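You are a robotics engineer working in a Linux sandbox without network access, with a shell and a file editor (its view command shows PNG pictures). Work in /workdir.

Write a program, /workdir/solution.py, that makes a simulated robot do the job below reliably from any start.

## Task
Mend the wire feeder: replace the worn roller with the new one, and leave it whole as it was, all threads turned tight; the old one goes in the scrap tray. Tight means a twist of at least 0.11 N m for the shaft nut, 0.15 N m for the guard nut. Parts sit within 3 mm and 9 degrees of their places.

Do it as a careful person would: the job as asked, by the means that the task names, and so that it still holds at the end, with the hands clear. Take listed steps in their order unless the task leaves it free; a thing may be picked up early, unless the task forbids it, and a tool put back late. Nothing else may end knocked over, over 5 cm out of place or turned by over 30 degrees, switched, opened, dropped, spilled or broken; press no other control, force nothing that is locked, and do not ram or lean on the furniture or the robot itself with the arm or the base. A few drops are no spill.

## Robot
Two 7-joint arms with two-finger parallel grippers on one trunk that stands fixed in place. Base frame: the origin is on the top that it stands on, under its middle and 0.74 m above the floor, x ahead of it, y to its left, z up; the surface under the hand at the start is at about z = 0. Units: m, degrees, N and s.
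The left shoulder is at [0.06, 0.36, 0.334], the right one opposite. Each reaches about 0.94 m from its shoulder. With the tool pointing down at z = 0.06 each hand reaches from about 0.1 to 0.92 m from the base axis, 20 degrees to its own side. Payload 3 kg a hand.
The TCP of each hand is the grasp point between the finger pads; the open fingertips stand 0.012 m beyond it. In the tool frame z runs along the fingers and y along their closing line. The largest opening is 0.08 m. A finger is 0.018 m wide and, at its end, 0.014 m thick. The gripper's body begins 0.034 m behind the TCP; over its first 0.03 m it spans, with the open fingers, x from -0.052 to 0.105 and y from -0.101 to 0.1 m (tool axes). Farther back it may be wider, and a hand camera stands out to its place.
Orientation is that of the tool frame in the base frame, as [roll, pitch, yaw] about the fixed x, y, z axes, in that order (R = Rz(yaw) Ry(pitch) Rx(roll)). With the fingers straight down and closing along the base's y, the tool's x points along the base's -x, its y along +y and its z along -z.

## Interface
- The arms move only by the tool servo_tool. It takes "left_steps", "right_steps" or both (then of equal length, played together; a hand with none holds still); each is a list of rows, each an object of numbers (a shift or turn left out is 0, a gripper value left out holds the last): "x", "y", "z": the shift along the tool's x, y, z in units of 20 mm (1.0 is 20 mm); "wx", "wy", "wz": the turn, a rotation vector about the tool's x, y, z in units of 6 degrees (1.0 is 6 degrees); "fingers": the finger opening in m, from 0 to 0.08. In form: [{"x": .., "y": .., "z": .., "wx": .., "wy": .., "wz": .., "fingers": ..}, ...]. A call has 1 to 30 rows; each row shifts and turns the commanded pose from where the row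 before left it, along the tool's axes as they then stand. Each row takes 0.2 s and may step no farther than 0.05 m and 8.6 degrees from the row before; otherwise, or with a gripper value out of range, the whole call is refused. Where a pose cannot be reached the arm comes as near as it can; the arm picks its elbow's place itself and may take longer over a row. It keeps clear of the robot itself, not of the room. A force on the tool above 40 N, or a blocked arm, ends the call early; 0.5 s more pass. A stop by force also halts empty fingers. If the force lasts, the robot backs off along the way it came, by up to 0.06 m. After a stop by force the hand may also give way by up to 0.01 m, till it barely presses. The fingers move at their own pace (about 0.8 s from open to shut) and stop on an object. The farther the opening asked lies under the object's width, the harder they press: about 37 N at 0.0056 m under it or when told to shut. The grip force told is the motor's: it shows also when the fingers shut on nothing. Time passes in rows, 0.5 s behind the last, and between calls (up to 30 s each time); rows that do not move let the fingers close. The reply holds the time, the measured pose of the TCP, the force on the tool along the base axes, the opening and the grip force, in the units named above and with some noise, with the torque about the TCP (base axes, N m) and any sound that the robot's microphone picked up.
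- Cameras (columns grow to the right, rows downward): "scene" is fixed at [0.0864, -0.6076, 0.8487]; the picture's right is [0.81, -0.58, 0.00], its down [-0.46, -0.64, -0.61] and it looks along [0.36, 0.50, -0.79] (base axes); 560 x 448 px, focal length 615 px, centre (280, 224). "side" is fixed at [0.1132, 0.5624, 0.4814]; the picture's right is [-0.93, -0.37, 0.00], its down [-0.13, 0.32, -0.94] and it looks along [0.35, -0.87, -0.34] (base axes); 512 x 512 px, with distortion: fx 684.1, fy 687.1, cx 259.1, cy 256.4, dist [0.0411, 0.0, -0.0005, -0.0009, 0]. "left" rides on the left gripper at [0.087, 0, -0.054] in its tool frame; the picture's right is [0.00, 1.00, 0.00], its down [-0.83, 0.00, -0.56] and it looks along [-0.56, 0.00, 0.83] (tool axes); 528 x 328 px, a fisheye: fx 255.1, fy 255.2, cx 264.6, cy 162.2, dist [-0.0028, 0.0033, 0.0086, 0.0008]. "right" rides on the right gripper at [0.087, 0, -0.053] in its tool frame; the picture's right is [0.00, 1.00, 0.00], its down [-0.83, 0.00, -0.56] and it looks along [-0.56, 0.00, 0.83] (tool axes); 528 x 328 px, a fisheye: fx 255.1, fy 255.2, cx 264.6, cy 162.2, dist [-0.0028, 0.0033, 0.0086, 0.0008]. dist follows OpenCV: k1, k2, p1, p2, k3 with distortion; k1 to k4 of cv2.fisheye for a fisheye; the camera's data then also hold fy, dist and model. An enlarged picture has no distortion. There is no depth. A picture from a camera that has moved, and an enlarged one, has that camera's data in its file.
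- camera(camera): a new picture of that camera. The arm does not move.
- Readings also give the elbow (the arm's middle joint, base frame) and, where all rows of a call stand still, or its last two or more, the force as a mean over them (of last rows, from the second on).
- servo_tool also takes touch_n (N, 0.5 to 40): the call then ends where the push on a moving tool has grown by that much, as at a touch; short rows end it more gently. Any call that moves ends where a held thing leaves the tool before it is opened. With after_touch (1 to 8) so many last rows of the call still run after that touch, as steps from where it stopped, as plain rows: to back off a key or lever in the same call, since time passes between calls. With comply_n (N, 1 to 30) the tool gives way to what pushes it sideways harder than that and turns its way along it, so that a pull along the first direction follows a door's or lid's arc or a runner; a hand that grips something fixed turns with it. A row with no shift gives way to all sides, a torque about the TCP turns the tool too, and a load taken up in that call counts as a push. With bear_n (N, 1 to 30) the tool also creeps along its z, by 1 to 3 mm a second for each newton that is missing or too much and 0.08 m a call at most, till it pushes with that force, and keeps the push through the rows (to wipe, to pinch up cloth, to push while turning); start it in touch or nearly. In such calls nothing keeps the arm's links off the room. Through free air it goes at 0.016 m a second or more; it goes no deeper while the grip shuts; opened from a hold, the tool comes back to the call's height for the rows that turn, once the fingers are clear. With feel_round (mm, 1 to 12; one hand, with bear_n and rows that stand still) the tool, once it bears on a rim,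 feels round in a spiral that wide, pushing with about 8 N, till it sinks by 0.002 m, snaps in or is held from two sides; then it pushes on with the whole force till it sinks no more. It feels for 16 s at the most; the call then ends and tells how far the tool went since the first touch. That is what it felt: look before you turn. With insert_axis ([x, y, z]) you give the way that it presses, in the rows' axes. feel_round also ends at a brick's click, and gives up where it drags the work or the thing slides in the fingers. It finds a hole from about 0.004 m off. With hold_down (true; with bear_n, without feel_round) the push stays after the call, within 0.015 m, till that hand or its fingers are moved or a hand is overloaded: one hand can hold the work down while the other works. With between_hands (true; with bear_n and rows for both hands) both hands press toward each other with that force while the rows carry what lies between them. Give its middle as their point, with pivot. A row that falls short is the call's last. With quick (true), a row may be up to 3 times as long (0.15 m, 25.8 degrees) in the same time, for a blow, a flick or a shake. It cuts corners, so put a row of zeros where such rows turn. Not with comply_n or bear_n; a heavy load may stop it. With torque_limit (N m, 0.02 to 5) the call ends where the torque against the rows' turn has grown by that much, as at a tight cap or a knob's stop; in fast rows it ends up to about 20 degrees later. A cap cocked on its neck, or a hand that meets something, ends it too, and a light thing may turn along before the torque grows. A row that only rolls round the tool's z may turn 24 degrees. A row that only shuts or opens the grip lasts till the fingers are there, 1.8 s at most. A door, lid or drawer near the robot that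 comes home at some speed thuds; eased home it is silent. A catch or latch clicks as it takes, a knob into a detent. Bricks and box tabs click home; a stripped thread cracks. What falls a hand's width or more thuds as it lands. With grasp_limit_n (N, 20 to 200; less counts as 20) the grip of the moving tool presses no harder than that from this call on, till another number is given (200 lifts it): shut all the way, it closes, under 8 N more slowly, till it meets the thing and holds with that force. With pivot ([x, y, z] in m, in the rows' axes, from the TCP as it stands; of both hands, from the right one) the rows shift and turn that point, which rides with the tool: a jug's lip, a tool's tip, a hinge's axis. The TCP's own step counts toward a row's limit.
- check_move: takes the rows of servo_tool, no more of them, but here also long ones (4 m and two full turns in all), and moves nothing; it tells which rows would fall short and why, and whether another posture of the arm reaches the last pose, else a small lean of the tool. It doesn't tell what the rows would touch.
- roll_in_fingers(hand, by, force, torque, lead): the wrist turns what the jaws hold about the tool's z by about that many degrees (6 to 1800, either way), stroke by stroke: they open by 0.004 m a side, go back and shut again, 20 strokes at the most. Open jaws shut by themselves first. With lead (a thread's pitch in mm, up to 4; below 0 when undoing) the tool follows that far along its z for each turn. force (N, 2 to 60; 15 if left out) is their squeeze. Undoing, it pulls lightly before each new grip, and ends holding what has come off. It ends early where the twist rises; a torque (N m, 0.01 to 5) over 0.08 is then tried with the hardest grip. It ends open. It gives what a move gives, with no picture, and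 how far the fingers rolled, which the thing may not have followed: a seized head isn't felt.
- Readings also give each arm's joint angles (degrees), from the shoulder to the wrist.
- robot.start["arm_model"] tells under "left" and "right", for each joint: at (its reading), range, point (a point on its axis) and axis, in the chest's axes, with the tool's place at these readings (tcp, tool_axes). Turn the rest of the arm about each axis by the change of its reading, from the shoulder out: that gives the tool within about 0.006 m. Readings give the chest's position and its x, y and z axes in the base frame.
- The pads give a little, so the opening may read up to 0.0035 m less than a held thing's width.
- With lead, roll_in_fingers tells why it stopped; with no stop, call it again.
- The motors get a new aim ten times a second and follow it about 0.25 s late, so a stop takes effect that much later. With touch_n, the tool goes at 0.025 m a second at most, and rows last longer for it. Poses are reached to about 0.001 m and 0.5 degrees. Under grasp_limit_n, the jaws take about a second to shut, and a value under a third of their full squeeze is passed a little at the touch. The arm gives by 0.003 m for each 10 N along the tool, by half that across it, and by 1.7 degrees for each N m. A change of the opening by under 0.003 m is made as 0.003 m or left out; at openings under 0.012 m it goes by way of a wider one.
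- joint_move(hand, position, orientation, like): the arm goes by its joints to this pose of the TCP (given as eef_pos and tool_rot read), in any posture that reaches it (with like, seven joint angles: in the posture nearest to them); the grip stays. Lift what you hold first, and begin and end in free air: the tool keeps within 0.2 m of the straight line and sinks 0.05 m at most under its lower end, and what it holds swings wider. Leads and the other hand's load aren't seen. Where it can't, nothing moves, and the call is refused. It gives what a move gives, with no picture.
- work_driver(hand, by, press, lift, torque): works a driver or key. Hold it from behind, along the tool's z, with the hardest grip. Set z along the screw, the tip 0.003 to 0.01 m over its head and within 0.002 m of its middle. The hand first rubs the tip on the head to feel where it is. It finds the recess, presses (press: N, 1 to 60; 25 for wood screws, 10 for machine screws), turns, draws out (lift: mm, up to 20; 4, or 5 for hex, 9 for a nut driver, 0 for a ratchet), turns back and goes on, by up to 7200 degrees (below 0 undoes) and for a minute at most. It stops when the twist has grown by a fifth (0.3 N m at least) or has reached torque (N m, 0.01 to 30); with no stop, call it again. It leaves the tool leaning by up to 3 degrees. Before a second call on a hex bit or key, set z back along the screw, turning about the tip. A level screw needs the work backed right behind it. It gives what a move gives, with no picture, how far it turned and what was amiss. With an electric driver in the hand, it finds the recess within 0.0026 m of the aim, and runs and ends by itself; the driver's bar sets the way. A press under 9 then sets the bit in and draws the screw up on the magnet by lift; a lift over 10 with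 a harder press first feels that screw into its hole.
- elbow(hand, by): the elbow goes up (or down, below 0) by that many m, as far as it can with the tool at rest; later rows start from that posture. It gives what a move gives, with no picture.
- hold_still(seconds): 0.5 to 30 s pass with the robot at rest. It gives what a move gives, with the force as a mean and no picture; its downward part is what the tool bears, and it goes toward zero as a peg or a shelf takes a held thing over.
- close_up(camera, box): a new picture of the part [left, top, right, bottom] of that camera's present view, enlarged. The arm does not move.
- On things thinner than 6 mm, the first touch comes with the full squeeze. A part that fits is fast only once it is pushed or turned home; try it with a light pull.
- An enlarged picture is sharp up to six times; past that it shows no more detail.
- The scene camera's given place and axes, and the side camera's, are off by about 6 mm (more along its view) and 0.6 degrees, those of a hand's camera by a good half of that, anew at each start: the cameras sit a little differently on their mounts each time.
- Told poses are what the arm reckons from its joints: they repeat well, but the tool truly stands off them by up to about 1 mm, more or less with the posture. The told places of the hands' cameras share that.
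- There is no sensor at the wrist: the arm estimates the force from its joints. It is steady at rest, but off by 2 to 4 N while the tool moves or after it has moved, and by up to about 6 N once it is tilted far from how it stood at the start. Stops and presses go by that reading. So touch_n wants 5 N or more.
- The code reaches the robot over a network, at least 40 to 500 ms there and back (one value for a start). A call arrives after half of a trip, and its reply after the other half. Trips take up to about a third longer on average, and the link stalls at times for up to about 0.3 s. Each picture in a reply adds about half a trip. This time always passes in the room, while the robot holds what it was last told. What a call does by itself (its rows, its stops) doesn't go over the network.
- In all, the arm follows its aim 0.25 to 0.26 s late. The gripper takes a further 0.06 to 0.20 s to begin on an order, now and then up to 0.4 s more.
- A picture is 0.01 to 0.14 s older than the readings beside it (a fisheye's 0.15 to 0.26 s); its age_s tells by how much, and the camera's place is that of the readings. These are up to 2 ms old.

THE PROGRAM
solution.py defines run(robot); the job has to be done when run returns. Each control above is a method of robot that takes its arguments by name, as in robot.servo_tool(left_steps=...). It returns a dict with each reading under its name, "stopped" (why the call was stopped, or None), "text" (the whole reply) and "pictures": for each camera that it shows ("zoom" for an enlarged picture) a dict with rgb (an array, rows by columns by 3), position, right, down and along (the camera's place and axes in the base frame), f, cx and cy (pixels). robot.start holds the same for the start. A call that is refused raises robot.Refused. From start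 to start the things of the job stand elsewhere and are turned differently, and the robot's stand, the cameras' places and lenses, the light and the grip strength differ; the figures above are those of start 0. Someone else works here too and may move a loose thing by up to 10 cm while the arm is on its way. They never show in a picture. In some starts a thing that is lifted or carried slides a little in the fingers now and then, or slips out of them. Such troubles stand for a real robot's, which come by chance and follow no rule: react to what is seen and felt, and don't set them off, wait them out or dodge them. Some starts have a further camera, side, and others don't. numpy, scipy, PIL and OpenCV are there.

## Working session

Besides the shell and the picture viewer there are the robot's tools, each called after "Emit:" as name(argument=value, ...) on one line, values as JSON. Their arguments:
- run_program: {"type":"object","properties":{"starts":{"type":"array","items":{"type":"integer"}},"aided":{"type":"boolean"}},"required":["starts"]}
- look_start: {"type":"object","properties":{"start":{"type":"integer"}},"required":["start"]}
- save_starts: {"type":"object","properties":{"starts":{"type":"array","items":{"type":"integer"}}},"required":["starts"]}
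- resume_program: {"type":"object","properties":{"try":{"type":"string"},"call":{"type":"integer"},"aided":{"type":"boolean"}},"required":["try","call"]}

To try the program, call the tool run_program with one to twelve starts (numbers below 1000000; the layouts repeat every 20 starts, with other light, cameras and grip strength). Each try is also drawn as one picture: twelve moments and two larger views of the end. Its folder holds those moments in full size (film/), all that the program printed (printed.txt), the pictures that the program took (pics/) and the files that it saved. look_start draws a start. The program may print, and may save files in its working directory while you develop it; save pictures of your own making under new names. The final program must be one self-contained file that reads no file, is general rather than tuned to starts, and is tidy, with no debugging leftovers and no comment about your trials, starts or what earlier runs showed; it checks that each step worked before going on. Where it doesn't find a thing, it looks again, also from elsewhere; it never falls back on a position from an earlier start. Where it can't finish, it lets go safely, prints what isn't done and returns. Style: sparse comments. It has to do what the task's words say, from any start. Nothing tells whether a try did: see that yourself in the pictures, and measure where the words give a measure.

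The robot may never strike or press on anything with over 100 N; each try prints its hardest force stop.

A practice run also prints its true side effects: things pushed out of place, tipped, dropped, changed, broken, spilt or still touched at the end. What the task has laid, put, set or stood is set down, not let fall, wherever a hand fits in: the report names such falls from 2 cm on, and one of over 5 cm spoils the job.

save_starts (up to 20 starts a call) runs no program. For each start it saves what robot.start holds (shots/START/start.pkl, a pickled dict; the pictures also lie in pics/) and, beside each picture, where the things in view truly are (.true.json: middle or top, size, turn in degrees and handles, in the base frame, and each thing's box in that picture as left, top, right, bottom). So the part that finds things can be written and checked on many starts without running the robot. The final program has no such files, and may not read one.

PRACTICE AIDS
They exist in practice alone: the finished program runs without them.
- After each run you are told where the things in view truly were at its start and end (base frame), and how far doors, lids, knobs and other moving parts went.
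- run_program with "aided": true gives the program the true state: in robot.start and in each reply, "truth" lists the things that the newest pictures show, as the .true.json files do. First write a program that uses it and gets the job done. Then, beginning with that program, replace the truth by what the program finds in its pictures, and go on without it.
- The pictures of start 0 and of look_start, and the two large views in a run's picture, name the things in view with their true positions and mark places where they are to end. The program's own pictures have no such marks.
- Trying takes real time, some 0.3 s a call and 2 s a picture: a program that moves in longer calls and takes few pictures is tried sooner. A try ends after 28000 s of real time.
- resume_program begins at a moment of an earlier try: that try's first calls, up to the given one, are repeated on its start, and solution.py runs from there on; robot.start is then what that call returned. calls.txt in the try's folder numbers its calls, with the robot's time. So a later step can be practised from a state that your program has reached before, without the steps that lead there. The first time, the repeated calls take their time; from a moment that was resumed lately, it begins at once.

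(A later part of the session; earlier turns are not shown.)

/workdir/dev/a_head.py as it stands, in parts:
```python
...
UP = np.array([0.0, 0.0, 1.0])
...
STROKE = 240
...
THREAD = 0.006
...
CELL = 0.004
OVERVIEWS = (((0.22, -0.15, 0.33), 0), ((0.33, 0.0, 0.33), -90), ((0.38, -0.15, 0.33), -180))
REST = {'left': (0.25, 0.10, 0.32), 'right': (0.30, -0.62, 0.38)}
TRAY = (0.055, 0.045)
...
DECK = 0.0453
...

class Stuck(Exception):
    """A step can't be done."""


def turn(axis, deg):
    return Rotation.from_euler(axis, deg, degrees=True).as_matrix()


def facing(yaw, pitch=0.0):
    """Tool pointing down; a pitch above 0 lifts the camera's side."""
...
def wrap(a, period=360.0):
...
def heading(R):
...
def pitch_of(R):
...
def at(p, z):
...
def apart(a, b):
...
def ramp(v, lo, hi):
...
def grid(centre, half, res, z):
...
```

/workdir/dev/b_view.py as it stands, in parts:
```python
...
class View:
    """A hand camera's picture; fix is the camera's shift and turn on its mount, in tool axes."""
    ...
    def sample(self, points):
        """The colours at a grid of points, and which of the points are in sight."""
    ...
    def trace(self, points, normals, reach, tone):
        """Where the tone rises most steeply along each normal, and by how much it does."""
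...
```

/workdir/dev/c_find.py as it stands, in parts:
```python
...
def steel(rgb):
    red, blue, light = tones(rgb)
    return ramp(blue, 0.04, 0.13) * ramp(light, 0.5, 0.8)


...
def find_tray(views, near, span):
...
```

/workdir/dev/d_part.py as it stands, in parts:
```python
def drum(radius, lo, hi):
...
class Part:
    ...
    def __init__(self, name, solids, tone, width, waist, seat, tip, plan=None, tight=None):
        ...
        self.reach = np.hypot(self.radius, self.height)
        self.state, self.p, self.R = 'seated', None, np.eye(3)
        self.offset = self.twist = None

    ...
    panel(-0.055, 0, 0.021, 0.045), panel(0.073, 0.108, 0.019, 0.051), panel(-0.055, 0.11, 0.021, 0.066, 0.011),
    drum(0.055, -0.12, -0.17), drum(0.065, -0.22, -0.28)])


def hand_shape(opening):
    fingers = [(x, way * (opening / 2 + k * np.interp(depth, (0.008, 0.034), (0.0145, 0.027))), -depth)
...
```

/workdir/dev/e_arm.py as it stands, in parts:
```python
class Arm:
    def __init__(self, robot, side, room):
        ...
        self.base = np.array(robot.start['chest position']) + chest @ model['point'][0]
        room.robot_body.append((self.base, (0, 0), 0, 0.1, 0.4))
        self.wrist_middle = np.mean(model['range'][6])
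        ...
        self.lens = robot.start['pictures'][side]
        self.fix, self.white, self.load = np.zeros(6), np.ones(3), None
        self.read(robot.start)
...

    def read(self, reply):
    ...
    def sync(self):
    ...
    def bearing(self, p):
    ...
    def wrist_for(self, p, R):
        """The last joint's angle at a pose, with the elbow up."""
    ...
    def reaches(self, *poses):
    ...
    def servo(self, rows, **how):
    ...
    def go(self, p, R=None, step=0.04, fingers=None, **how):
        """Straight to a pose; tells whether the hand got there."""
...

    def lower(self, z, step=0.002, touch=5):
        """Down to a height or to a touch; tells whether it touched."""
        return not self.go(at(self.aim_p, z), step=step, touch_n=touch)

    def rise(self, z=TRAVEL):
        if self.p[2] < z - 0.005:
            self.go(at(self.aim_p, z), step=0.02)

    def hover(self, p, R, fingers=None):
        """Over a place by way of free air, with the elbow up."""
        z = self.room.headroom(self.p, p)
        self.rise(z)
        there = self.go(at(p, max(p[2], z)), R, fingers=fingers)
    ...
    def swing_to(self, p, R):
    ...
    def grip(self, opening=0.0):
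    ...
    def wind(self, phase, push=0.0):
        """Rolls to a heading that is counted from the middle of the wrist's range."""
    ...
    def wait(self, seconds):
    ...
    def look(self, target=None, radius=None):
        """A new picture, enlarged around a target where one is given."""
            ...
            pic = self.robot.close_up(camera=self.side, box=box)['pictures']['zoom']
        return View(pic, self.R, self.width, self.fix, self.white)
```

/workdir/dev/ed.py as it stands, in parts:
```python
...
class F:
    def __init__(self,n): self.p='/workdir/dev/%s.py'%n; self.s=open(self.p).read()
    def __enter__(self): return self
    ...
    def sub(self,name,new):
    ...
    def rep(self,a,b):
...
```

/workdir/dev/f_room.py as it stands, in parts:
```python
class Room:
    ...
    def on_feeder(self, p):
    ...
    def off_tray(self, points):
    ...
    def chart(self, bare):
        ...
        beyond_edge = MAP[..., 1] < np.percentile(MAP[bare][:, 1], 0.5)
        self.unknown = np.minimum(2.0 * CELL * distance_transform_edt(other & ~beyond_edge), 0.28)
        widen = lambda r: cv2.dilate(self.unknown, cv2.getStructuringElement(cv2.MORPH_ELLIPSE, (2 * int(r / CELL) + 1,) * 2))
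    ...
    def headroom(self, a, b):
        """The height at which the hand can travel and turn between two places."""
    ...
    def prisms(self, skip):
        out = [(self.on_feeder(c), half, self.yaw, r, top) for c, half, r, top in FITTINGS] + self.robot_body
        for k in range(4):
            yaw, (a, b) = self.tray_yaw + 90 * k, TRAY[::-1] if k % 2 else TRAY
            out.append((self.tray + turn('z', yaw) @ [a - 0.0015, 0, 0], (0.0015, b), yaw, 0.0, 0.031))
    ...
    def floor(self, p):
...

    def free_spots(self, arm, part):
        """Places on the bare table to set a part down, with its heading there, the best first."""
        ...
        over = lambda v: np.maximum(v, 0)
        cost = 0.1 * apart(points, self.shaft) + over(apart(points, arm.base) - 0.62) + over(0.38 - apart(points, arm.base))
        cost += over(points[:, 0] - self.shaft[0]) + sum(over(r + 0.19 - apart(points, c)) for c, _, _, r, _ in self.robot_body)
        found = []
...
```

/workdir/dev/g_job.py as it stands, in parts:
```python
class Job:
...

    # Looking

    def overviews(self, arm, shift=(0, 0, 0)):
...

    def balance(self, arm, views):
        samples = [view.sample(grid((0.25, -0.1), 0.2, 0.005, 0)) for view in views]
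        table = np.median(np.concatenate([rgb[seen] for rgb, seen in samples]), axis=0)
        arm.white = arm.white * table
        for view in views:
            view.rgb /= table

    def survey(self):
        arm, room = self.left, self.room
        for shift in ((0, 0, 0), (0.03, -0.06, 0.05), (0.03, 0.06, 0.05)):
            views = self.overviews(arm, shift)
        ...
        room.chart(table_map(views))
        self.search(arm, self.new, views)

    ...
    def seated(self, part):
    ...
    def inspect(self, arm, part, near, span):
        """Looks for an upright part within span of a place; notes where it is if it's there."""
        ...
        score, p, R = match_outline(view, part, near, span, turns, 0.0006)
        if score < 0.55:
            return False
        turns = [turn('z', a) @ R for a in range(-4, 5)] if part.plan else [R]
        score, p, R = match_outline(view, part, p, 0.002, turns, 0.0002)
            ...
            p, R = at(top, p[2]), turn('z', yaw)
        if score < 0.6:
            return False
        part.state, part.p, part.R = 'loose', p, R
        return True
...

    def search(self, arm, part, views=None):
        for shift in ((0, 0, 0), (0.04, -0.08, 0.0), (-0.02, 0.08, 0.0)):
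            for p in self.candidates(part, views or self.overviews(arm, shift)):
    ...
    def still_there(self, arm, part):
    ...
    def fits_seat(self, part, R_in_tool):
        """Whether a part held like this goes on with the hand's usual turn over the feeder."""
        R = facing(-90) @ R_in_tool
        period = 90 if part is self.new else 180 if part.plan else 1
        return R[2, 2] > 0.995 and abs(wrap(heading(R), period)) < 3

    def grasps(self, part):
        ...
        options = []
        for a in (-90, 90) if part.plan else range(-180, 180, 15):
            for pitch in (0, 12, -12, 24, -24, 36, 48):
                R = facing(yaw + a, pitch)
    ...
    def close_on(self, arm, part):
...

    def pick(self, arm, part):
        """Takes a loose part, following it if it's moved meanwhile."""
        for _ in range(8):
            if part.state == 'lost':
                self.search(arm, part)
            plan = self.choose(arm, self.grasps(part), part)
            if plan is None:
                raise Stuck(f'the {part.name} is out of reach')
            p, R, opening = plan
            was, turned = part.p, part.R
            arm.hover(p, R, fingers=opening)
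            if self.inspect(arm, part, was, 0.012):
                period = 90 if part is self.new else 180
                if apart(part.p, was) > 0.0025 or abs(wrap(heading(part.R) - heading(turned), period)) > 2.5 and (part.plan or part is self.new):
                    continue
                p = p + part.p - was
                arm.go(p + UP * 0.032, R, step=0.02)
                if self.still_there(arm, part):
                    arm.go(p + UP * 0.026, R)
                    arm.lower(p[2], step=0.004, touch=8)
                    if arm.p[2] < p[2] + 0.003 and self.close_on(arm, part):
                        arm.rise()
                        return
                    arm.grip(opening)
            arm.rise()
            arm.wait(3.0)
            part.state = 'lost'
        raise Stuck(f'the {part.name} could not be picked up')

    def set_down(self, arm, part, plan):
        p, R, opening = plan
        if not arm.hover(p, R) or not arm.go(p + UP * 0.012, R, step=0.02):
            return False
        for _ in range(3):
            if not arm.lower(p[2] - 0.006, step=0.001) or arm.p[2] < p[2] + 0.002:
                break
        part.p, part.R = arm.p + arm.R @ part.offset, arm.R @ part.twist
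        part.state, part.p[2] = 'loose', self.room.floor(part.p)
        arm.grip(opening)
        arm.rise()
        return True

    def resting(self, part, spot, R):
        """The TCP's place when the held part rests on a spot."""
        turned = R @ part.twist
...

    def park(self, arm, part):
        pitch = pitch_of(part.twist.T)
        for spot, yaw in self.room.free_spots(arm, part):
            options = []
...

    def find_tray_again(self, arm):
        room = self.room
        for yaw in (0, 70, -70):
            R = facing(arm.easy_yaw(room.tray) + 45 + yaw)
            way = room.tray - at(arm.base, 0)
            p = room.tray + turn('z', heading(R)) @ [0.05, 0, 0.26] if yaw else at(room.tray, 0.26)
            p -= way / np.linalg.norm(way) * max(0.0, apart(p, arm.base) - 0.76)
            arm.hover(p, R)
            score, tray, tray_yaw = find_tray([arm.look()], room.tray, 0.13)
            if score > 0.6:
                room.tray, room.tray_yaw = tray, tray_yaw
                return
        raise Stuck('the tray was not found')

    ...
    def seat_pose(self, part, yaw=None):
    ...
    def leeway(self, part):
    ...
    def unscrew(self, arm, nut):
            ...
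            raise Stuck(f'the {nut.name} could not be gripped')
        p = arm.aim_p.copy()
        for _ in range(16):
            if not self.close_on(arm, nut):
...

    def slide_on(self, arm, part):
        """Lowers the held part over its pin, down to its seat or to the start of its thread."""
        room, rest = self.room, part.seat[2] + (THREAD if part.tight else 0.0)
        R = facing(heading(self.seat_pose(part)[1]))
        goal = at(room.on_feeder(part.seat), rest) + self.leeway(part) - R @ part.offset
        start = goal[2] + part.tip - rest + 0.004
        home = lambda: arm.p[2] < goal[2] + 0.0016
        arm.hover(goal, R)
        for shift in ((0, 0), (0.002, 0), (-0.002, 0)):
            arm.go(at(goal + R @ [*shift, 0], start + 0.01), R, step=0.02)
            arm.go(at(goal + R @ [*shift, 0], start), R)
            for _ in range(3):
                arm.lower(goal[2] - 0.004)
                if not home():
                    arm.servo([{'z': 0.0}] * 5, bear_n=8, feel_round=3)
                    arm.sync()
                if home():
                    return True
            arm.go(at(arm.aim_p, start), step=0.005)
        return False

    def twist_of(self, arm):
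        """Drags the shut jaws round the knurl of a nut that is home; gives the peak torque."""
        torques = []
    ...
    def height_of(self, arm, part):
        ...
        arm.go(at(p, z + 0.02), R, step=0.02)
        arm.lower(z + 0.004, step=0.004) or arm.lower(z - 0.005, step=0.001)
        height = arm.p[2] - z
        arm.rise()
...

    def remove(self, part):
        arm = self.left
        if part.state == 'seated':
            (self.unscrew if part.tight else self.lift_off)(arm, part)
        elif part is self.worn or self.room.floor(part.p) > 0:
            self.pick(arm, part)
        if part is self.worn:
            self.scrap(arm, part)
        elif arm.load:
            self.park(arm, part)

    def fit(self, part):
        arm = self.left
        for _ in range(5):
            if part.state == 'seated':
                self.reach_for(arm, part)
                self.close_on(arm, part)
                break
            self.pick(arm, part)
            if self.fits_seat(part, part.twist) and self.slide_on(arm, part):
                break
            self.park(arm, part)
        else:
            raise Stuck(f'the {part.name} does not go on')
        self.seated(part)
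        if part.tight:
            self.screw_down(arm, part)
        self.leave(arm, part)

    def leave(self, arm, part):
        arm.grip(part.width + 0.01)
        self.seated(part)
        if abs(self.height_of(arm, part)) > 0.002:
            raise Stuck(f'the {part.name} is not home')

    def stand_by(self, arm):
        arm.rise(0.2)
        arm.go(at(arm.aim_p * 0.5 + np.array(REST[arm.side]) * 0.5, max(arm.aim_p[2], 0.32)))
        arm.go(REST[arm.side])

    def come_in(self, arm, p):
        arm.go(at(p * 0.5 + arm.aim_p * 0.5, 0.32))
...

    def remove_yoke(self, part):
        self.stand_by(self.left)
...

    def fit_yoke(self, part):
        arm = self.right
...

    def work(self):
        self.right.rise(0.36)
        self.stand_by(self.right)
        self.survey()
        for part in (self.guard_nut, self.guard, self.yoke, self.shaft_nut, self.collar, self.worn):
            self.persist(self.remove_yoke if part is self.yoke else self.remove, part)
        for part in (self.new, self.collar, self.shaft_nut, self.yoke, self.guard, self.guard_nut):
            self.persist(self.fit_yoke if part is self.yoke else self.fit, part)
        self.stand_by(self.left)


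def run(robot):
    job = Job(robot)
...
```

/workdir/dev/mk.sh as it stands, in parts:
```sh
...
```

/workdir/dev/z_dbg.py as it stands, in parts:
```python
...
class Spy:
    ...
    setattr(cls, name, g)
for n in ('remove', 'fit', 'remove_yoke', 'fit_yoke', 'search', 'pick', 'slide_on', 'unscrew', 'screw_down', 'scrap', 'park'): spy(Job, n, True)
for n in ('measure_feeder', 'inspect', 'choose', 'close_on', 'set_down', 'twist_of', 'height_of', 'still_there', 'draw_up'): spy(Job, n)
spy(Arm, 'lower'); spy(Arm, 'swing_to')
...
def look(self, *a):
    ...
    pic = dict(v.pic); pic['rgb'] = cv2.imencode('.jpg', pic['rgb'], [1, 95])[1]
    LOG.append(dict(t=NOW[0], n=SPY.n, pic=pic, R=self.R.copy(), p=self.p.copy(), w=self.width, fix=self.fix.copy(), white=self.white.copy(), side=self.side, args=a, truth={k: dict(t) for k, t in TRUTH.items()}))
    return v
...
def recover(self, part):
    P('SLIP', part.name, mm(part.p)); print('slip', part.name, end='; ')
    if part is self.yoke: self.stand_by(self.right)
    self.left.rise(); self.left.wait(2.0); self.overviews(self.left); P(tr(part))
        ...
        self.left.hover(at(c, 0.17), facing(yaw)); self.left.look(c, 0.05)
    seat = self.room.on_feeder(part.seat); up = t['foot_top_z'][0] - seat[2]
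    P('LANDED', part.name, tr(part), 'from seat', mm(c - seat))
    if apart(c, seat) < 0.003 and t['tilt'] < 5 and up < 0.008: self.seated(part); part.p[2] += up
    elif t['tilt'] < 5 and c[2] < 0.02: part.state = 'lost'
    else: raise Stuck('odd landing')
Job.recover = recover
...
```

```bash
cd /workdir; for s in 1 3 5 8 10 11 13 14 15 17 30 50; do echo -n "$s: "; grep "^[0-9] " runs/011_start$s/log.txt | sed -E 's/\[-?[0-9]+, -?[0-9]+, (-?[0-9]+)\]/\1/g; s/\/0//g; s/^[0-9] [0-9.]+//' | tr '\n' '|' | cut -c1-200; echo; done; cat > dev/t/v7.py <<'E'
from common import *
import re
for d in sorted(glob.glob('/workdir/runs/0[23][0569]_start*')):
    try: s=open(d+'/log.txt').read()
    except: continue
    o=[]
    for m in re.finditer(r'draw_up (.) ([a-z ]+) -> None \| tcp \[(.*?)\].*true \[(.*?)\] y\S+ t(\d+)',s):
        p=np.array(m[3].split(),float); c=np.array(m[4].split(),float); o.append('%s %.0f/%s'%(m[2][:7],p[2]-c[2],m[5]))
    print(d[-12:],o)
E
cd dev/t; python3 v7.py | grep -v "\[\]"
```

```text
1:  10 10 10 10 10 10| 8 9 9 8 9 8| 8 8 8 8 9 8| 9 9 9 9 8/1 9| 8 8 7 8 8 7/1|

3: 
5:  9 10 10 9 9 9| 8 8 8 8 8 8| 8 8 9 8 9 9| 72| 72| 8 9 9 9 8 8| 9 8 9 9 9 9|

8:  8 9 9 9 8 9| 9 9 9 9 9 9| 10 10 10 9 9 10| 9 9 9 9 9 9| 8 9 9 9 9 9|

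10:  9 9 9 9 9 9| 10 10 9 9 9 10| 9 9 9 9 10 9| 9 10 9 10 10 9| 8 8 9 8 9 8| 8 9 9 9 9 9| 9 9 9 9 9 9|

11:  9 9 9 9 9 9| 8 8 8/1 8/1 8/1 8/1| 8 8 8 8 8 8/1| 8 8 8 8 8 8| 8 8 9 9 8 8/2| 8 7 8/1 8/1 8/1 8/1| 8 9 8 8 9 8/2|

13:  9 9 8 8 9 9| 9 8 9 9 9 9| 8 8 9 8 9 9| 9 9 8 9 8 8| 8 8 8 8 8 9| 8 9 8 8 8 9| 9 8 9 8 9 8|

14:  73| 10 9 9 10 10 10| 9 9 8 9 9 9| 8 151| 8 9 9 9 9 9|

15:  156| 156| 156| 156| 156|

17:  9 10 9 10 10 10| 8 8 8 8 9 9| 9 9 9 9 9 9| 9 9 8 8 10 9| 9 9 9 9 10 10| 8 9 8 9 8 9| 9 104|

30:  10 10 10 10 10 10| 8 9 8 8 9 8| 8 8 8 9 8 9| 9 8 9 9 9 8| 10 10 10 10 9 9| 9 9 9 8 9 9| 9 8 9 8 9 9|

50:  9 10 9 10 10 10| 9 8 8 8 8 8| 9 9 9 8 9 9| 9 9 8 8 9 8| 8 8 8 9 8 9| 8 9 8 8 9 9| 8 8 8 8 8 8|

s/025_start4 ['guard n 10/0', 'guard 10/0']
s/025_start5 ['guard n 11/0', 'guard 10/0']
s/026_start1 ['guard n 12/0', 'guard 11/0']
/026_start12 ['guard n 11/0', 'guard 11/0']
/026_start15 ['guard n 10/0', 'guard 10/0', 'yoke 20/0', 'shaft n 10/0', 'collar 10/0', 'worn ro 11/0']
s/026_start2 ['guard n 10/0', 'guard 10/0']
s/026_start4 ['guard n 11/0', 'guard 10/0', 'yoke 20/0', 'shaft n 10/0', 'collar 9/0', 'worn ro 11/0']
s/026_start9 ['guard n 11/0', 'guard 10/0']
029_start100 ['guard n 10/0', 'guard 9/0', 'yoke 20/0', 'shaft n 11/1', 'collar 11/0', 'worn ro 10/0']
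029_start103 ['guard n 10/0', 'guard 9/0', 'yoke 20/0', 'shaft n 10/0', 'collar 9/0', 'worn ro 11/0']
029_start104 ['guard n 11/0', 'guard 10/0', 'yoke 20/0', 'shaft n 10/0', 'collar 9/0', 'worn ro 11/0']
029_start107 ['guard n 11/0', 'guard 9/0', 'yoke 20/0', 'shaft n 10/0', 'collar 10/0', 'worn ro 11/0']
029_start112 ['guard n 11/0', 'guard 10/0', 'yoke 19/0', 'shaft n 11/0', 'collar 9/0', 'worn ro 11/0']
029_start115 ['guard n 10/0', 'guard 10/0', 'yoke 20/0', 'shaft n 10/0', 'collar 10/0', 'worn ro 12/0']
030_start100 ['guard n 11/0', 'guard 10/0', 'yoke 19/0', 'shaft n 10/0', 'collar 9/0', 'worn ro 10/0']
030_start101 ['guard n 11/0', 'guard 10/0', 'yoke 20/0', 'shaft n 10/0', 'collar 10/0', 'worn ro 10/0']
030_start102 ['guard n 10/0', 'guard 10/0', 'yoke 20/0', 'shaft n 10/0', 'collar 9/0', 'worn ro 11/0']
030_start109 ['guard n 10/0', 'guard 10/0', 'yoke 20/0', 'shaft n 10/0', 'collar 9/0', 'worn ro 11/0']
030_start111 ['guard n 11/0', 'guard 10/0', 'yoke 20/0', 'shaft n 10/0', 'collar 10/0', 'worn ro 11/0']
030_start116 ['guard n 11/0', 'guard 11/0', 'yoke 19/0', 'shaft n 9/0', 'collar 9/0', 'worn ro 10/0']
```

```bash
cd /workdir; cat > dev/t/v6.py <<'E'
from common import *
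ims=[]
for run in ('029_start100','029_start103','029_start107','030_start101','030_start102','030_start109'):
    L=load(run); ims.append((run[-3:],rgb_of(L[2])[:, 200:]))
sheet(ims,'/workdir/m1.png',6,250)
E
cd dev/t; python3 v6.py; cd /workdir; python3 - <<'E'
import cv2,numpy as np
a=cv2.imread('m1.png'); b=[cv2.resize(cv2.imread(f'shots/{s}/pics/000_side.png'),(250,250)) for s in range(20) if cv2.imread(f'shots/{s}/pics/000_side.png') is not None][:6]
cv2.imwrite('m1.png',np.vstack([a,np.hstack(b)]))
E
```

```text
(no output)
```

View /workdir/m1.png

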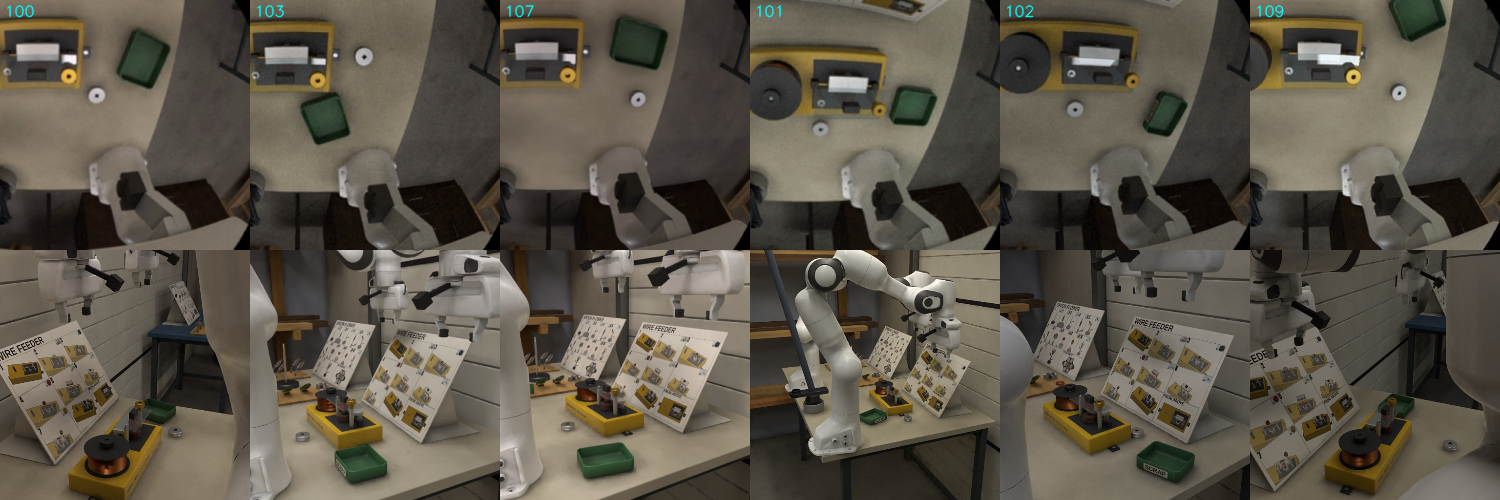

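```bash
cd /workdir; cat > dev/x_rest.py <<'E'
def run(robot):
    global SPY, JOB
    SPY = Spy(robot).fill(); JOB = J = Job(SPY); L, R = J.left, J.right
    R.rise(0.36); J.stand_by(R)
    def scan(A, xs, ys, pitches=(0,)):
        for x in xs:
            row = ''
            for y in ys:
                c = np.array([x, y, 0.02]); n = 0
                for yaw in range(-180, 180, 45):
                    Rr = facing(yaw)
                    if abs(A.wrist_for(c, Rr) - A.wrist_middle) < 158:
                        way = [(A.aim_p, A.aim_R), (at(c, 0.17), Rr), (c, Rr)]
                        rows = [row for a, b in zip(way, way[1:]) for row in A.rows(a, b, 0.15, 40)]
                        n += 'fall short' not in robot.check_move(**{A.side + '_steps': rows})['text']
                row += str(n)
            P(A.side, x, row)
    L.hover(np.array([0.33, -0.2, 0.2]), facing(-90))
    for rest, yaw in (((0.30, -0.62, 0.38), 0), ((0.22, -0.72, 0.36), -40), ((0.08, -0.76, 0.36), -60)):
        P(rest, R.go(rest, facing(yaw)), R.q)
        scan(L, (0.17, 0.21, 0.25, 0.29, 0.35), (-0.2, -0.25, -0.3, -0.34, -0.38, -0.41, -0.44))
    J.stand_by(L); R.go((0.3, -0.62, 0.38), facing(0)); R.hover(np.array([0.42, -0.35, 0.2]), facing(0))
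    scan(R, (0.21, 0.25, 0.29, 0.33, 0.37), (-0.2, -0.25, -0.3, -0.34, -0.38, -0.41, -0.44, -0.48))
    P(L.wrist_middle, L.wrist_sense, R.wrist_middle, R.wrist_sense)
E
bash dev/mk.sh z_dbg x_rest
```

```text
(no output)
```

Emit:
run_program(starts=[0], aided=true)

```text
start 0: the program ran to its end; ended at 254 s after 1037 calls; force stops 0; side effects: none; picture: runs/031_start0/film.png
truly, at the start (base frame, m): new roller middle [0.288, -0.252, 0.008], turned 86.0 degrees; shaft collar middle [0.368, -0.13, 0.069], turned -90.0 degrees; pressure yoke middle [0.395, -0.13, 0.06], turned -90.0 degrees; roller guard middle [0.368, -0.13, 0.106], turned -90.0 degrees; shaft nut middle [0.368, -0.13, 0.082], turned -90.0 degrees; guard nut middle [0.368, -0.178, 0.109], turned -90.0 degrees; worn roller middle [0.368, -0.13, 0.057], turned -90.0 degrees; scrap top [0.377, -0.346, 0.004], turned -15.0 degrees; spool nut middle [0.38, 0.0, 0.098], turned -90.0 degrees; wire spool middle [0.38, 0.0, 0.068], turned -90.0 degrees; feeder leaflet middle [0.623, -0.209, 0.133], turned -88.0 degrees; scrap tray middle [0.377, -0.346, 0.015], turned -15.0 degrees
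truly, at the end (base frame, m): new roller middle [0.288, -0.252, 0.008], turned 86.0 degrees; shaft collar middle [0.368, -0.13, 0.069], turned -90.0 degrees; pressure yoke middle [0.395, -0.13, 0.06], turned -90.0 degrees; roller guard middle [0.368, -0.13, 0.106], turned -90.0 degrees; shaft nut middle [0.368, -0.13, 0.082], turned -90.0 degrees; guard nut middle [0.368, -0.178, 0.109], turned -90.0 degrees; worn roller middle [0.368, -0.13, 0.057], turned -90.0 degrees; scrap top [0.377, -0.346, 0.004], turned -15.0 degrees; scrap tray middle [0.377, -0.346, 0.015], turned -15.0 degrees; feeder leaflet middle [0.623, -0.209, 0.133], turned -88.0 degrees; spool nut middle [0.38, 0.0, 0.098], turned -90.0 degrees; wire spool middle [0.38, 0.0, 0.068], turned -90.0 degrees; stem sleeve middle [0.265, 0.26, 0.028], turned 90.0 degrees; stem sleeve middle [0.265, 0.315, 0.028], turned 90.0 degrees; spoon leaf middle [0.325, 0.332, 0.034], turned -90.0 degrees; stem sleeve middle [0.265, 0.37, 0.028], turned 90.0 degrees
```

```bash
cd /workdir; cat runs/031_start0/log.txt | cut -c1-150
```

```text
  10.7  swing_to [ 330. -200.  220.] y-90/p0 -> True | tcp [ 330.2 -199.8  220. ] F [-1.1  0.  -0.1] w 0.08
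  12.6  (0.3, -0.62, 0.38) True [-20.6 -40.  -22.3 145.7 -14.9  72.7 -33.6]
  12.6  left 0.17 4000000
  12.6  left 0.21 7420000
  12.6  left 0.25 7744000
  12.6  left 0.29 8777700
  12.6  left 0.35 7778700
  70.0  (0.22, -0.72, 0.36) True [-34.6 -32.4 -27.8 142.4 -15.9  67.7 -12.2]
  70.0  left 0.17 0000000
  70.0  left 0.21 7300000
  70.0  left 0.25 7740000
  70.0  left 0.29 8777000
  70.0  left 0.35 7778700
 127.1  (0.08, -0.76, 0.36) True [-46.4 -34.2 -35.8 141.3 -20.4  68.6  -9.6]
 127.1  left 0.17 0000000
 127.1  left 0.21 7000000
 127.1  left 0.25 7740000
 127.1  left 0.29 8777000
 127.1  left 0.35 7778700
 190.7  right 0.21 00000000
 190.7  right 0.25 00000000
 190.7  right 0.29 60000006
 190.7  right 0.33 76666657
 190.7  right 0.37 77777777
 190.7  -45.0 1.0 -45.0 -1.0
```

```bash
cd /workdir; cat > dev/x_rest.py <<'E'
def run(robot):
    global SPY, JOB
    SPY = Spy(robot).fill(); JOB = J = Job(SPY); L, R = J.left, J.right
    R.rise(0.36); J.stand_by(R)
    def ok(A, c, Rr):
        way = [(A.aim_p, A.aim_R), (at(c, 0.17), Rr), (c, Rr)]
        rows = [row for a, b in zip(way, way[1:]) for row in A.rows(a, b, 0.15, 40)]
        return 'fall short' not in robot.check_move(**{A.side + '_steps': rows})['text']
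    def scan(A, xs, ys, leans):
        for x in xs:
            row = ''
            for y in ys:
                c = np.array([x, y, 0.02]); b = A.bearing(c)
                for lean in leans:
                    row += 'x' if ok(A, c, facing(b, -lean)) else '.'
                row += ' '
            P(A.side, x, row)
    L.hover(np.array([0.33, -0.2, 0.2]), facing(-90))
    for rest, yaw in (((0.30, -0.62, 0.38), 0), ((0.40, -0.75, 0.36), -45), ((0.25, -0.88, 0.36), -60), ((0.06, -0.95, 0.36), -90)):
        R.go(rest, facing(yaw)); P(rest, R.swing_to(np.array(rest), facing(yaw)), R.q)
        scan(L, (0.17, 0.21, 0.25, 0.29), (-0.2, -0.25, -0.3, -0.34, -0.38, -0.41, -0.44, -0.47), (0, 15, 30))
    J.stand_by(L); R.go((0.3, -0.62, 0.38), facing(0)); R.hover(np.array([0.42, -0.35, 0.2]), facing(0))
    scan(R, (0.21, 0.25, 0.29), (-0.2, -0.25, -0.3, -0.34, -0.38, -0.41, -0.44, -0.47), (0, -15, -30))
E
bash dev/mk.sh z_dbg x_rest
```

```text
(no output)
```

Emit:
run_program(starts=[0], aided=true)

```text
start 0: the program ran to its end; ended at 146 s after 483 calls; force stops 0; side effects: none; picture: runs/032_start0/film.png
truly, at the start (base frame, m): new roller middle [0.288, -0.252, 0.008], turned 86.0 degrees; shaft collar middle [0.368, -0.13, 0.069], turned -90.0 degrees; pressure yoke middle [0.395, -0.13, 0.06], turned -90.0 degrees; roller guard middle [0.368, -0.13, 0.106], turned -90.0 degrees; shaft nut middle [0.368, -0.13, 0.082], turned -90.0 degrees; guard nut middle [0.368, -0.178, 0.109], turned -90.0 degrees; worn roller middle [0.368, -0.13, 0.057], turned -90.0 degrees; scrap top [0.377, -0.346, 0.004], turned -15.0 degrees; spool nut middle [0.38, 0.0, 0.098], turned -90.0 degrees; wire spool middle [0.38, 0.0, 0.068],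 turned -90.0 degrees; feeder leaflet middle [0.623, -0.209, 0.133], turned -88.0 degrees; scrap tray middle [0.377, -0.346, 0.015], turned -15.0 degrees
truly, at the end (base frame, m): new roller middle [0.288, -0.252, 0.008], turned 86.0 degrees; shaft collar middle [0.368, -0.13, 0.069], turned -90.0 degrees; pressure yoke middle [0.395, -0.13, 0.06], turned -90.0 degrees; roller guard middle [0.368, -0.13, 0.106], turned -90.0 degrees; shaft nut middle [0.368, -0.13, 0.082], turned -90.0 degrees; guard nut middle [0.368, -0.178, 0.109], turned -90.0 degrees; worn roller middle [0.368, -0.13, 0.057], turned -90.0 degrees; scrap top [0.377, -0.346, 0.004], turned -15.0 degrees; scrap tray middle [0.377, -0.346, 0.015], turned -15.0 degrees; feeder leaflet middle [0.623, -0.209, 0.133], turned -88.0 degrees; spool nut middle [0.38, 0.0, 0.098], turned -90.0 degrees; wire spool middle [0.38, 0.0, 0.068], turned -90.0 degrees; stem sleeve middle [0.265, 0.26, 0.028], turned 90.0 degrees; stem sleeve middle [0.265, 0.315, 0.028], turned 90.0 degrees; spoon leaf middle [0.325, 0.332, 0.034], turned -90.0 degrees; stem sleeve middle [0.265, 0.37, 0.028], turned 90.0 degrees
```

```bash
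cd /workdir; grep -v swing_to runs/032_start0/log.txt | cut -c8-150
```

```text
 (0.3, -0.62, 0.38) True [-45.7 -36.8  -1.3 146.1  -0.9  70.7 -46.1]
 left 0.17 .xx ... ... ... ... ... ... ... 
 left 0.21 xxx ..x ... ... ... ... ... ... 
 left 0.25 xxx xxx ... ... ... ... ... ... 
 left 0.29 xxx xxx xxx xxx .xx ..x ..x ... 
 (0.4, -0.75, 0.36) True [-51.8  -6.4   3.  121.9   0.   64.4  -3.8]
 left 0.17 xxx ... ... ... ... ... ... ... 
 left 0.21 xxx ..x ... ... ... ... ... ... 
 left 0.25 xxx xxx ... ... ... ... ... ... 
 left 0.29 xxx xxx xxx xxx .xx ..x ..x ... 
 (0.25, -0.88, 0.36) True [-60.8   0.1  -9.2 114.2   0.3  65.9  -9.8]
 left 0.17 xxx ... ... ... ... ... ... ... 
 left 0.21 xxx ..x ... ... ... ... ... ... 
 left 0.25 xxx xxx ... ... ... ... ... ... 
 left 0.29 xxx xxx xxx xxx .xx ..x ..x ... 
 (0.06, -0.95, 0.36) True [-87.3   6.2  -2.9 106.6   0.7  67.2  -0.5]
 left 0.17 xxx ... ... ... ... ... ... ... 
 left 0.21 xxx ..x ... ... ... ... ... ... 
 left 0.25 xxx xxx ... ... ... ... ... ... 
 left 0.29 xxx xxx xxx xxx .xx ..x ..x ... 
 right 0.21 .xx ..x ... ... ... ... ..x ..x 
 right 0.25 .xx .xx ..x ..x ..x ..x .xx .xx 
 right 0.29 xxx .xx .xx .xx .xx .xx .xx .xx 
```

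```bash
cd /workdir; python3 - <<'E'
import sys; sys.path.insert(0,'/workdir/dev')
from ed import F
with F('a_head') as f:
    f.rep("import cv2\n","import heapq\nfrom functools import lru_cache\n\nimport cv2\n")
    f.rep("REST = {'left': (0.25, 0.10, 0.32), 'right': (0.30, -0.62, 0.38)}","REST = {'left': ((0.33, 0.12, 0.33), -90), 'right': ((0.30, -0.62, 0.38), 0)}")
    f.rep('''class Stuck(Exception):
    """A step can't be done."""
''','''class Stuck(Exception):
    """A step can't be done."""


class OutOfReach(Stuck):
    """A step can't be done with this arm."""
''')
with F('c_find') as f:
    f.rep("ramp(blue, 0.04, 0.13) * ramp(light, 0.5, 0.8)","ramp(blue, 0.04, 0.12) * ramp(light, 0.42, 0.62)")
with F('d_part') as f:
    f.rep("drum(0.055, -0.12, -0.17), drum(0.065, -0.22, -0.28)","drum(0.05, -0.12, -0.16), drum(0.057, -0.2, -0.26)")
    f.rep("def hand_shape(","@lru_cache\ndef hand_shape(")
    f.rep("self.state, self.p, self.R = 'seated', None, np.eye(3)","self.period = 180 if plan else 90 if name == 'new roller' else 1\n        self.state, self.p, self.R = 'seated', None, np.eye(3)")
with F('f_room') as f:
    f.rep("2.0 * CELL * dist","1.85 * CELL * dist")
    f.rep("        for k in range(4):\n","        out.append((self.tray, TRAY, self.tray_yaw, 0.0, 0.002))\n        for k in range(4):\n")
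    f.rep("over(r + 0.19 - apart(points, c))","over(r + 0.16 - apart(points, c))")
    f.rep("def free_spots(self, arm, part):","def free_spots(self, arms, part):")
    f.rep("""        cost = 0.1 * apart(points, self.shaft) + over(apart(points, arm.base) - 0.62) + over(0.38 - apart(points, arm.base))
        cost += over(points[:, 0] - self.shaft[0]) + sum(""","""        cost = 0.1 * apart(points, self.shaft) + over(points[:, 0] - self.shaft[0])
        cost += sum(over(apart(points, arm.base) - 0.62) + over(0.38 - apart(points, arm.base)) for arm in arms)
        cost += sum(""")
with F('e_arm') as f:
    f.rep("(self.base, (0, 0), 0, 0.1, 0.4)","(self.base, (0, 0), 0, 0.1, 0.4)")
    f.sub('lower','''
    def lower(self, z, step=0.002, touch=5):
        """Down to a height or to a touch; tells whether it touched. Only a touch that repeats counts."""
        for _ in range(8):
            was = self.p[2]
            if self.go(at(self.aim_p, z), step=step, touch_n=touch):
                return False
            if self.p[2] > was - 0.0008:
                break
            step = min(step, 0.002)
        return True
''')
    f.rep("        z = self.room.headroom(self.p, p)\n","        cramped = apart(np.linspace(self.p, p, 20)[1:-1], self.base).min() < min(0.3, apart(p, self.base))\n        z = max(self.room.headroom(self.p, p), 0.32 * cramped)\n")
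    f.rep("self.fix, self.white, self.load = np.zeros(6), np.ones(3), None","self.fix, self.white, self.load = np.zeros(6), None, None")
    f.rep("""        return View(pic, self.R, self.width, self.fix, self.white)
""","""        return View(pic, self.R, self.width, self.fix, np.ones(3) if self.white is None else self.white)

    def stand_by(self):
        p, yaw = REST[self.side]
        if np.linalg.norm(self.p - p) > 0.01:
            self.hover(np.array(p), facing(yaw))
""")
with F('f_room') as f:
    f.rep("over(r + 0.16 - apart(points, c))","over(r + 0.19 - apart(points, c))")
with F('g_job') as f:
    f.rep("    # Looking\n",'''    def use(self, arm):
        """Clears the way for one arm."""
        (self.left if arm is self.right else self.right).stand_by()
        return arm

    # Looking
''')
    f.sub('balance','''
    def balance(self, arm, views):
        """Takes the table's colour as the camera's white."""
        samples = [view.sample(grid((0.25, -0.1), 0.2, 0.005, 0)) for view in views]
        table = np.median(np.concatenate([rgb[seen] for rgb, seen in samples]), axis=0)
        arm.white = table if arm.white is None else table * arm.white
        for view in views:
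            view.rgb /= table
''')
    f.rep("arm, room = self.left, self.room\n        for shift in ((0, 0, 0), (0.03","arm, room = self.use(self.left), self.room\n        for shift in ((0, 0, 0), (0.03")
    f.rep("self.search(arm, self.new, views)","self.search(self.new, views)")
    f.rep("def search(self, arm, part, views=None):\n","def search(self, part, views=None):\n        arm = self.use(self.left)\n")
    f.rep("""        if score < 0.55:
            return False
        turns""","""        if score < 0.42:
            return False
        turns""")
    f.rep("        if score < 0.6:\n            return False\n        part.state, part.p, part.R = 'loose', p, R","        if score < 0.55:\n            return False\n        part.state, part.p, part.R = 'loose', p, R")
    f.sub('choose','''
    def hardship(self, arm, p, R, opening, prisms):
        wrist, strain = apart(p - 0.2 * R[:, 2], arm.base), abs(arm.wrist_for(p, R) - arm.wrist_middle)
        if strain > 158 or not 0.22 < wrist < 0.82:
            return np.inf
        hand = p + hand_shape(opening) @ R.T
        gap = self.room.gap(hand, prisms)
        crowded = min(apart(hand, other.base).min() for other in (self.left, self.right))
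        return (np.inf if gap < 0.001 else max(0.0, 0.008 - gap) * 500) + ramp(strain, 120, 160) + 3 * (
            ramp(wrist, 0.77, 0.8) + ramp(wrist, 0.32, 0.27) + 2 * ramp(crowded, 0.17, 0.12))

    def choose(self, arm, options, skip, limit=50):
        """The best of the (cost, place, turn, opening) options that is clear of the room and in reach."""
        prisms, failed = self.room.prisms(skip), []
        queue = sorted((option[0], k, False) for k, option in enumerate(options))
        while queue and queue[0][0] < np.inf and len(failed) < limit:
            cost, k, weighed = heapq.heappop(queue)
            _, p, R, opening = options[k]
            if not weighed:
                heapq.heappush(queue, (cost + self.hardship(arm, p, R, opening, prisms), k, True))
            elif not any(np.trace(R.T @ S) > 2.975 and apart(p, q) < 0.015 for q, S in failed):
                high = max(arm.aim_p[2], self.room.headroom(arm.p, p))
                if arm.reaches((at(arm.aim_p, high), arm.aim_R), (at(p, high), R), (p, R)):
                    return p, R, opening
                failed.append((p, R))
        return None
''')
    f.rep("""        period = 90 if part is self.new else 180 if part.plan else 1
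        return R[2, 2] > 0.995 and abs(wrap(heading(R), period)) < 3""","""        return R[2, 2] > 0.997 and abs(wrap(heading(R), part.period)) < 3""")
    f.rep("else range(-180, 180, 15):\n            for pitch in (0, 12, -12, 24, -24, 36, 48):","else range(-180, 180, 6):\n            for pitch in (0, 6, -6, 12, -12, 18, -18, 24, -24, 30, 36, 48):")
    f.sub('pick','''
    def pick(self, arm, part):
        """Takes a loose part, following it if it's moved meanwhile."""
        for _ in range(8):
            if part.state == 'lost':
                self.search(part)
            plan = self.choose(self.use(arm), self.grasps(part), part)
            if plan is None:
                raise OutOfReach(f'the {part.name} is out of reach')
            p, R, opening = plan
            was, turned = part.p, heading(part.R)
            arm.hover(p, R, fingers=opening)
            if arm.white is None:
                self.balance(arm, [arm.look()])
            self.inspect(arm, part, was, 0.012)
            if apart(part.p, was) > 0.006 or abs(wrap(heading(part.R) - turned, part.period)) > 2.5:
                continue
            p = p + part.p - was
            arm.go(p + UP * 0.032, R, step=0.02)
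            if self.still_there(arm, part):
                arm.go(p + UP * 0.026, R)
                arm.lower(p[2], step=0.004, touch=8)
                if arm.p[2] < p[2] + 0.003 and self.close_on(arm, part):
                    arm.rise()
                    return
                arm.grip(opening)
            arm.rise()
            arm.wait(3.0)
            part.state = 'lost'
        raise Stuck(f'the {part.name} could not be picked up')
''')
    f.sub('set_down','''
    def set_down(self, arm, part, plan):
        """Lets the held part go once it rests where planned; tells whether it did."""
        p, R, opening = plan
        if not arm.hover(p, R) or not arm.go(p + UP * 0.04, R, step=0.02):
            return False
        if arm.lower(p[2] + 0.012, step=0.005, touch=8) or not arm.lower(p[2] - 0.008, step=0.001):
            arm.rise()
            return False
        part.p, part.R = arm.p + arm.R @ part.offset, arm.R @ part.twist
        part.state, part.p[2] = 'loose', self.room.floor(part.p)
        arm.grip(opening)
        arm.rise()
        return True
''')
    f.rep("self.room.free_spots(arm, part)","self.room.free_spots({arm, *others}, part)")
    f.rep("def park(self, arm, part):","def park(self, arm, part, *others):")
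    f.sub('find_tray_again','''
    def find_tray_again(self, arm):
        room = self.room
        way = at(room.tray - arm.base, 0)
        p = at(arm.base, 0.28) + way * np.clip(np.linalg.norm(way), 0.36, 0.7) / np.linalg.norm(way)
        for yaw in (0, 90, -90):
            arm.hover(p, facing(arm.bearing(p) + 180 * (np.linalg.norm(way) > 0.7 or np.linalg.norm(way) < 0.36) + yaw))
            score, tray, tray_yaw = find_tray([arm.look()], room.tray, 0.13)
            if score > 0.6:
                room.tray, room.tray_yaw = tray, tray_yaw
                return
        raise Stuck('the tray was not found')
''')
    f.sub('scrap','''
    def put_in_tray(self, arm, part):
        room = self.room
        level, bearing = pitch_of(part.twist.T), arm.bearing(room.tray)
        options = []
        for shift in ((0, 0), (0.018, 0), (-0.018, 0), (0.018, 0.012), (-0.018, 0.012), (0.018, -0.012), (-0.018, -0.012)):
            spot = room.tray + turn('z', room.tray_yaw) @ [*shift, 0]
            for tilt in (0, 12, -12, 22, -22, 32, -32):
                lean = turn('z', bearing) @ turn('y', tilt) @ turn('z', -bearing)
                for yaw in range(0, 360, 15):
                    R = lean @ facing(room.tray_yaw + yaw, level)
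                    options.append((abs(tilt) / 12 + 50 * np.hypot(*shift), self.resting(part, spot, R), R, part.width + 0.008))
        plan = self.choose(arm, options, part)
        if plan is None:
            raise OutOfReach('the tray is out of reach')
        return self.set_down(arm, part, plan)

    def scrap(self, arm, part):
        for _ in range(5):
            if part.state != 'held':
                if part.state == 'loose' and self.room.off_tray(part.p) < -0.012:
                    part.state = 'scrapped'
                    return
                self.pick(arm, part)
            self.find_tray_again(arm)
            if self.put_in_tray(arm, part):
                found = self.inspect(arm, part, part.p, 0.025)
                self.find_tray_again(arm)
                if not found:
                    self.search(part)
        raise Stuck(f'the {part.name} does not stay in the tray')
''')
    f.sub('slide_on','''
    def slide_on(self, arm, part):
        """Lowers the held part over its pin, down to its seat or to the start of its thread."""
        rest = part.seat[2] + (THREAD if part.tight else 0.0)
        R = self.seat_pose(part)[1]
        goal = at(self.room.on_feeder(part.seat), rest) + self.leeway(part) - R @ part.offset
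        start = goal[2] + part.tip - rest + 0.008
        arm.hover(goal, R)
        for shift in ((0, 0), (0.003, 0), (-0.003, 0)):
            arm.go(at(goal + R @ [*shift, 0], start + 0.008), R, step=0.02)
            arm.go(at(goal + R @ [*shift, 0], start), R, step=0.004, touch_n=10)
            for _ in range(3):
                arm.lower(goal[2] - 0.004)
                if arm.p[2] < goal[2] + 0.0016:
                    return True
                arm.servo([{'z': 0.0}] * 5, bear_n=8, feel_round=3)
                arm.sync()
                # The part may have slid down in the fingers, so the hand stops a little early.
                if 'two sides' in (arm.stopped or '') and arm.p[2] < goal[2] + 0.007:
                    return True
            arm.go(at(arm.aim_p, start), step=0.005)
        return False
''')
    f.rep("        p = arm.aim_p.copy()\n        arm.wind(-STROKE / 2, 0.0015)","        p = at(arm.aim_p, home[2] + THREAD)\n        arm.wind(-STROKE / 2, 0.0015)")
    f.rep("""        arm.lower(z + 0.004, step=0.004) or arm.lower(z - 0.005, step=0.001)
""","""        arm.lower(z - 0.005)
""")
    f.rep("""        for _ in range(3):
            if not arm.lower(p[2], step=0.005, touch=8):
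                return True
        return False
""","""        return not arm.lower(p[2], step=0.005, touch=8)
""")
    f.sub('remove','''
    def remove(self, part):
        arm = self.use(self.right if part is self.yoke else self.left)
        if part.state == 'seated':
            (self.unscrew if part.tight else self.lift_off)(arm, part)
        elif part is not self.worn and self.room.floor(part.p) == DECK:
            self.pick(arm, part)
        if part is self.worn:
            try:
                self.scrap(arm, part)
            except OutOfReach:
                if arm.load:
                    self.park(arm, part, self.right)
        elif self.left.load:
            self.park(arm, part)

    def fetch(self, part):
        """The right hand brings a part into the left one's reach, putting the yoke back meanwhile."""
        busy = self.right.load is self.yoke
        if busy:
            self.persist(self.fit, self.yoke)
        self.pick(self.right, part)
        self.park(self.right, part, self.left)
        if busy:
            self.persist(self.remove, self.yoke)
''')
    f.sub('fit','''
    def fit(self, part):
        arm = self.right if part is self.yoke else self.left
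        for _ in range(6):
            self.use(arm)
            if part.state == 'seated':
                if not (self.reach_for(arm, part) and self.close_on(arm, part)):
                    break
            else:
                if part.state != 'held':
                    try:
                        self.pick(arm, part)
                    except OutOfReach:
                        self.fetch(part)
                        continue
                if not (self.fits_seat(part, part.twist) and self.slide_on(arm, part)):
                    self.park(arm, part)
                    continue
            self.seated(part)
            if part.tight:
                self.screw_down(arm, part)
            arm.grip(part.width + 0.01)
            self.seated(part)
            height = self.height_of(arm, part)
            if abs(height) < 0.002:
                return
            part.p[2] += height
            (self.unscrew if part.tight else self.lift_off)(arm, part)
        raise Stuck(f'the {part.name} does not go on')
''')
    for n in ('leave','stand_by','come_in','remove_yoke','fit_yoke'): f.sub(n,'')
    f.sub('work','''
    def work(self):
        self.survey()
        for part in self.parts[:-1]:
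            self.persist(self.remove, part)
        for part in (self.new, *self.parts[4::-1]):
            self.persist(self.fit, part)
        if self.worn.state != 'scrapped':
            self.persist(lambda part: self.scrap(self.right, part), self.worn)
        self.left.stand_by()
        self.right.stand_by()
''')
    f.rep("R = facing(-90) @ R_in_tool","R = facing(0 if part is self.yoke else -90) @ R_in_tool")
with F('z_dbg') as f:
    f.rep("'remove_yoke', 'fit_yoke', ","'fetch', ")
    f.rep("if part is self.yoke: self.stand_by(self.right)","self.use(self.left)")
    f.rep("white=self.white.copy()","white=np.ones(3) if self.white is None else self.white.copy()")
    f.rep("'draw_up')","'draw_up', 'find_tray_again')")
E
cat > dev/x_stress.py <<'E'
def recover(self, part):
    P('SLIP', part.name, mm(part.p))
    self.use(self.left); self.left.rise(); self.left.wait(2.0); self.overviews(self.left)
    t = TRUTH[TRUE_NAME.get(part.name, part.name)]; c = t['c']
    for yaw in (-180, -90, 0):
        self.left.hover(at(c, 0.17), facing(yaw)); self.left.look(c, 0.05)
    seat = self.room.on_feeder(part.seat); up = t['foot_top_z'][0] - seat[2]
    P('LANDED', part.name, tr(part), 'from seat', mm(c - seat)); print('slip %s from z%d to %s tilt %s;' % (part.name, part.p[2] * 1e3, mm(c - seat).astype(int), t['tilt']), end=' ')
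    if apart(c, seat) < 0.003 and t['tilt'] < 5 and up < 0.008: self.seated(part); part.p[2] += up
    elif t['tilt'] < 5 and c[2] < 0.02 or t['tilt'] > 175 and part in (self.new, self.worn, self.collar): part.state = 'lost'; self.search(part)
    else: part.state = 'gone'; raise Stuck('odd landing')
Job.recover = recover
def run(robot):
    global SPY, JOB
    SPY = Spy(robot).fill(); JOB = J = Job(SPY); n = [0]
    def shuffle(part):
        J.pick(J.left, part); n[0] += 1; J.left.hover(J.room.shaft, facing(-90)); J.park(J.left, part)
    def attempt(f, part):
        try: J.persist(f, part)
        except Stuck as e: P('STUCK', e); print(e, end='; '); part.state = 'gone'
    try:
        J.survey()
        for part in J.parts[:2]: J.persist(J.remove, part)
        for k in range(4): J.persist(J.remove, J.yoke); J.right.stand_by(); J.persist(J.fit, J.yoke)
        for part in J.parts[2:5]: J.persist(J.remove, part)
        for k in range(3):
            for part in (J.new, J.collar, J.shaft_nut, J.guard, J.guard_nut):
                if part.state != 'gone': attempt(shuffle, part)
        print('DONE', n, end='')
    except Exception as e:
        P(traceback.format_exc()); print('FAIL', repr(e), end='')
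    finally:
        pickle.dump(LOG, open('log.pkl', 'wb'))
E
bash dev/mk.sh z_dbg x_stress; sed -n '/def persist/,$p' dev/g_job.py | head -20
```

```text
    def persist(self, step, part):
        """Does a step, and goes on with it from where the part lands if it slips."""
        for _ in range(6):
            try:
                return step(part)
            except Slipped:
                self.recover(part)
        raise Stuck(f'the {part.name} keeps slipping')

    def remove(self, part):
        arm = self.use(self.right if part is self.yoke else self.left)
        if part.state == 'seated':
            (self.unscrew if part.tight else self.lift_off)(arm, part)
        elif part is not self.worn and self.room.floor(part.p) == DECK:
            self.pick(arm, part)
        if part is self.worn:
            try:
                self.scrap(arm, part)
            except OutOfReach:
                if arm.load:
```

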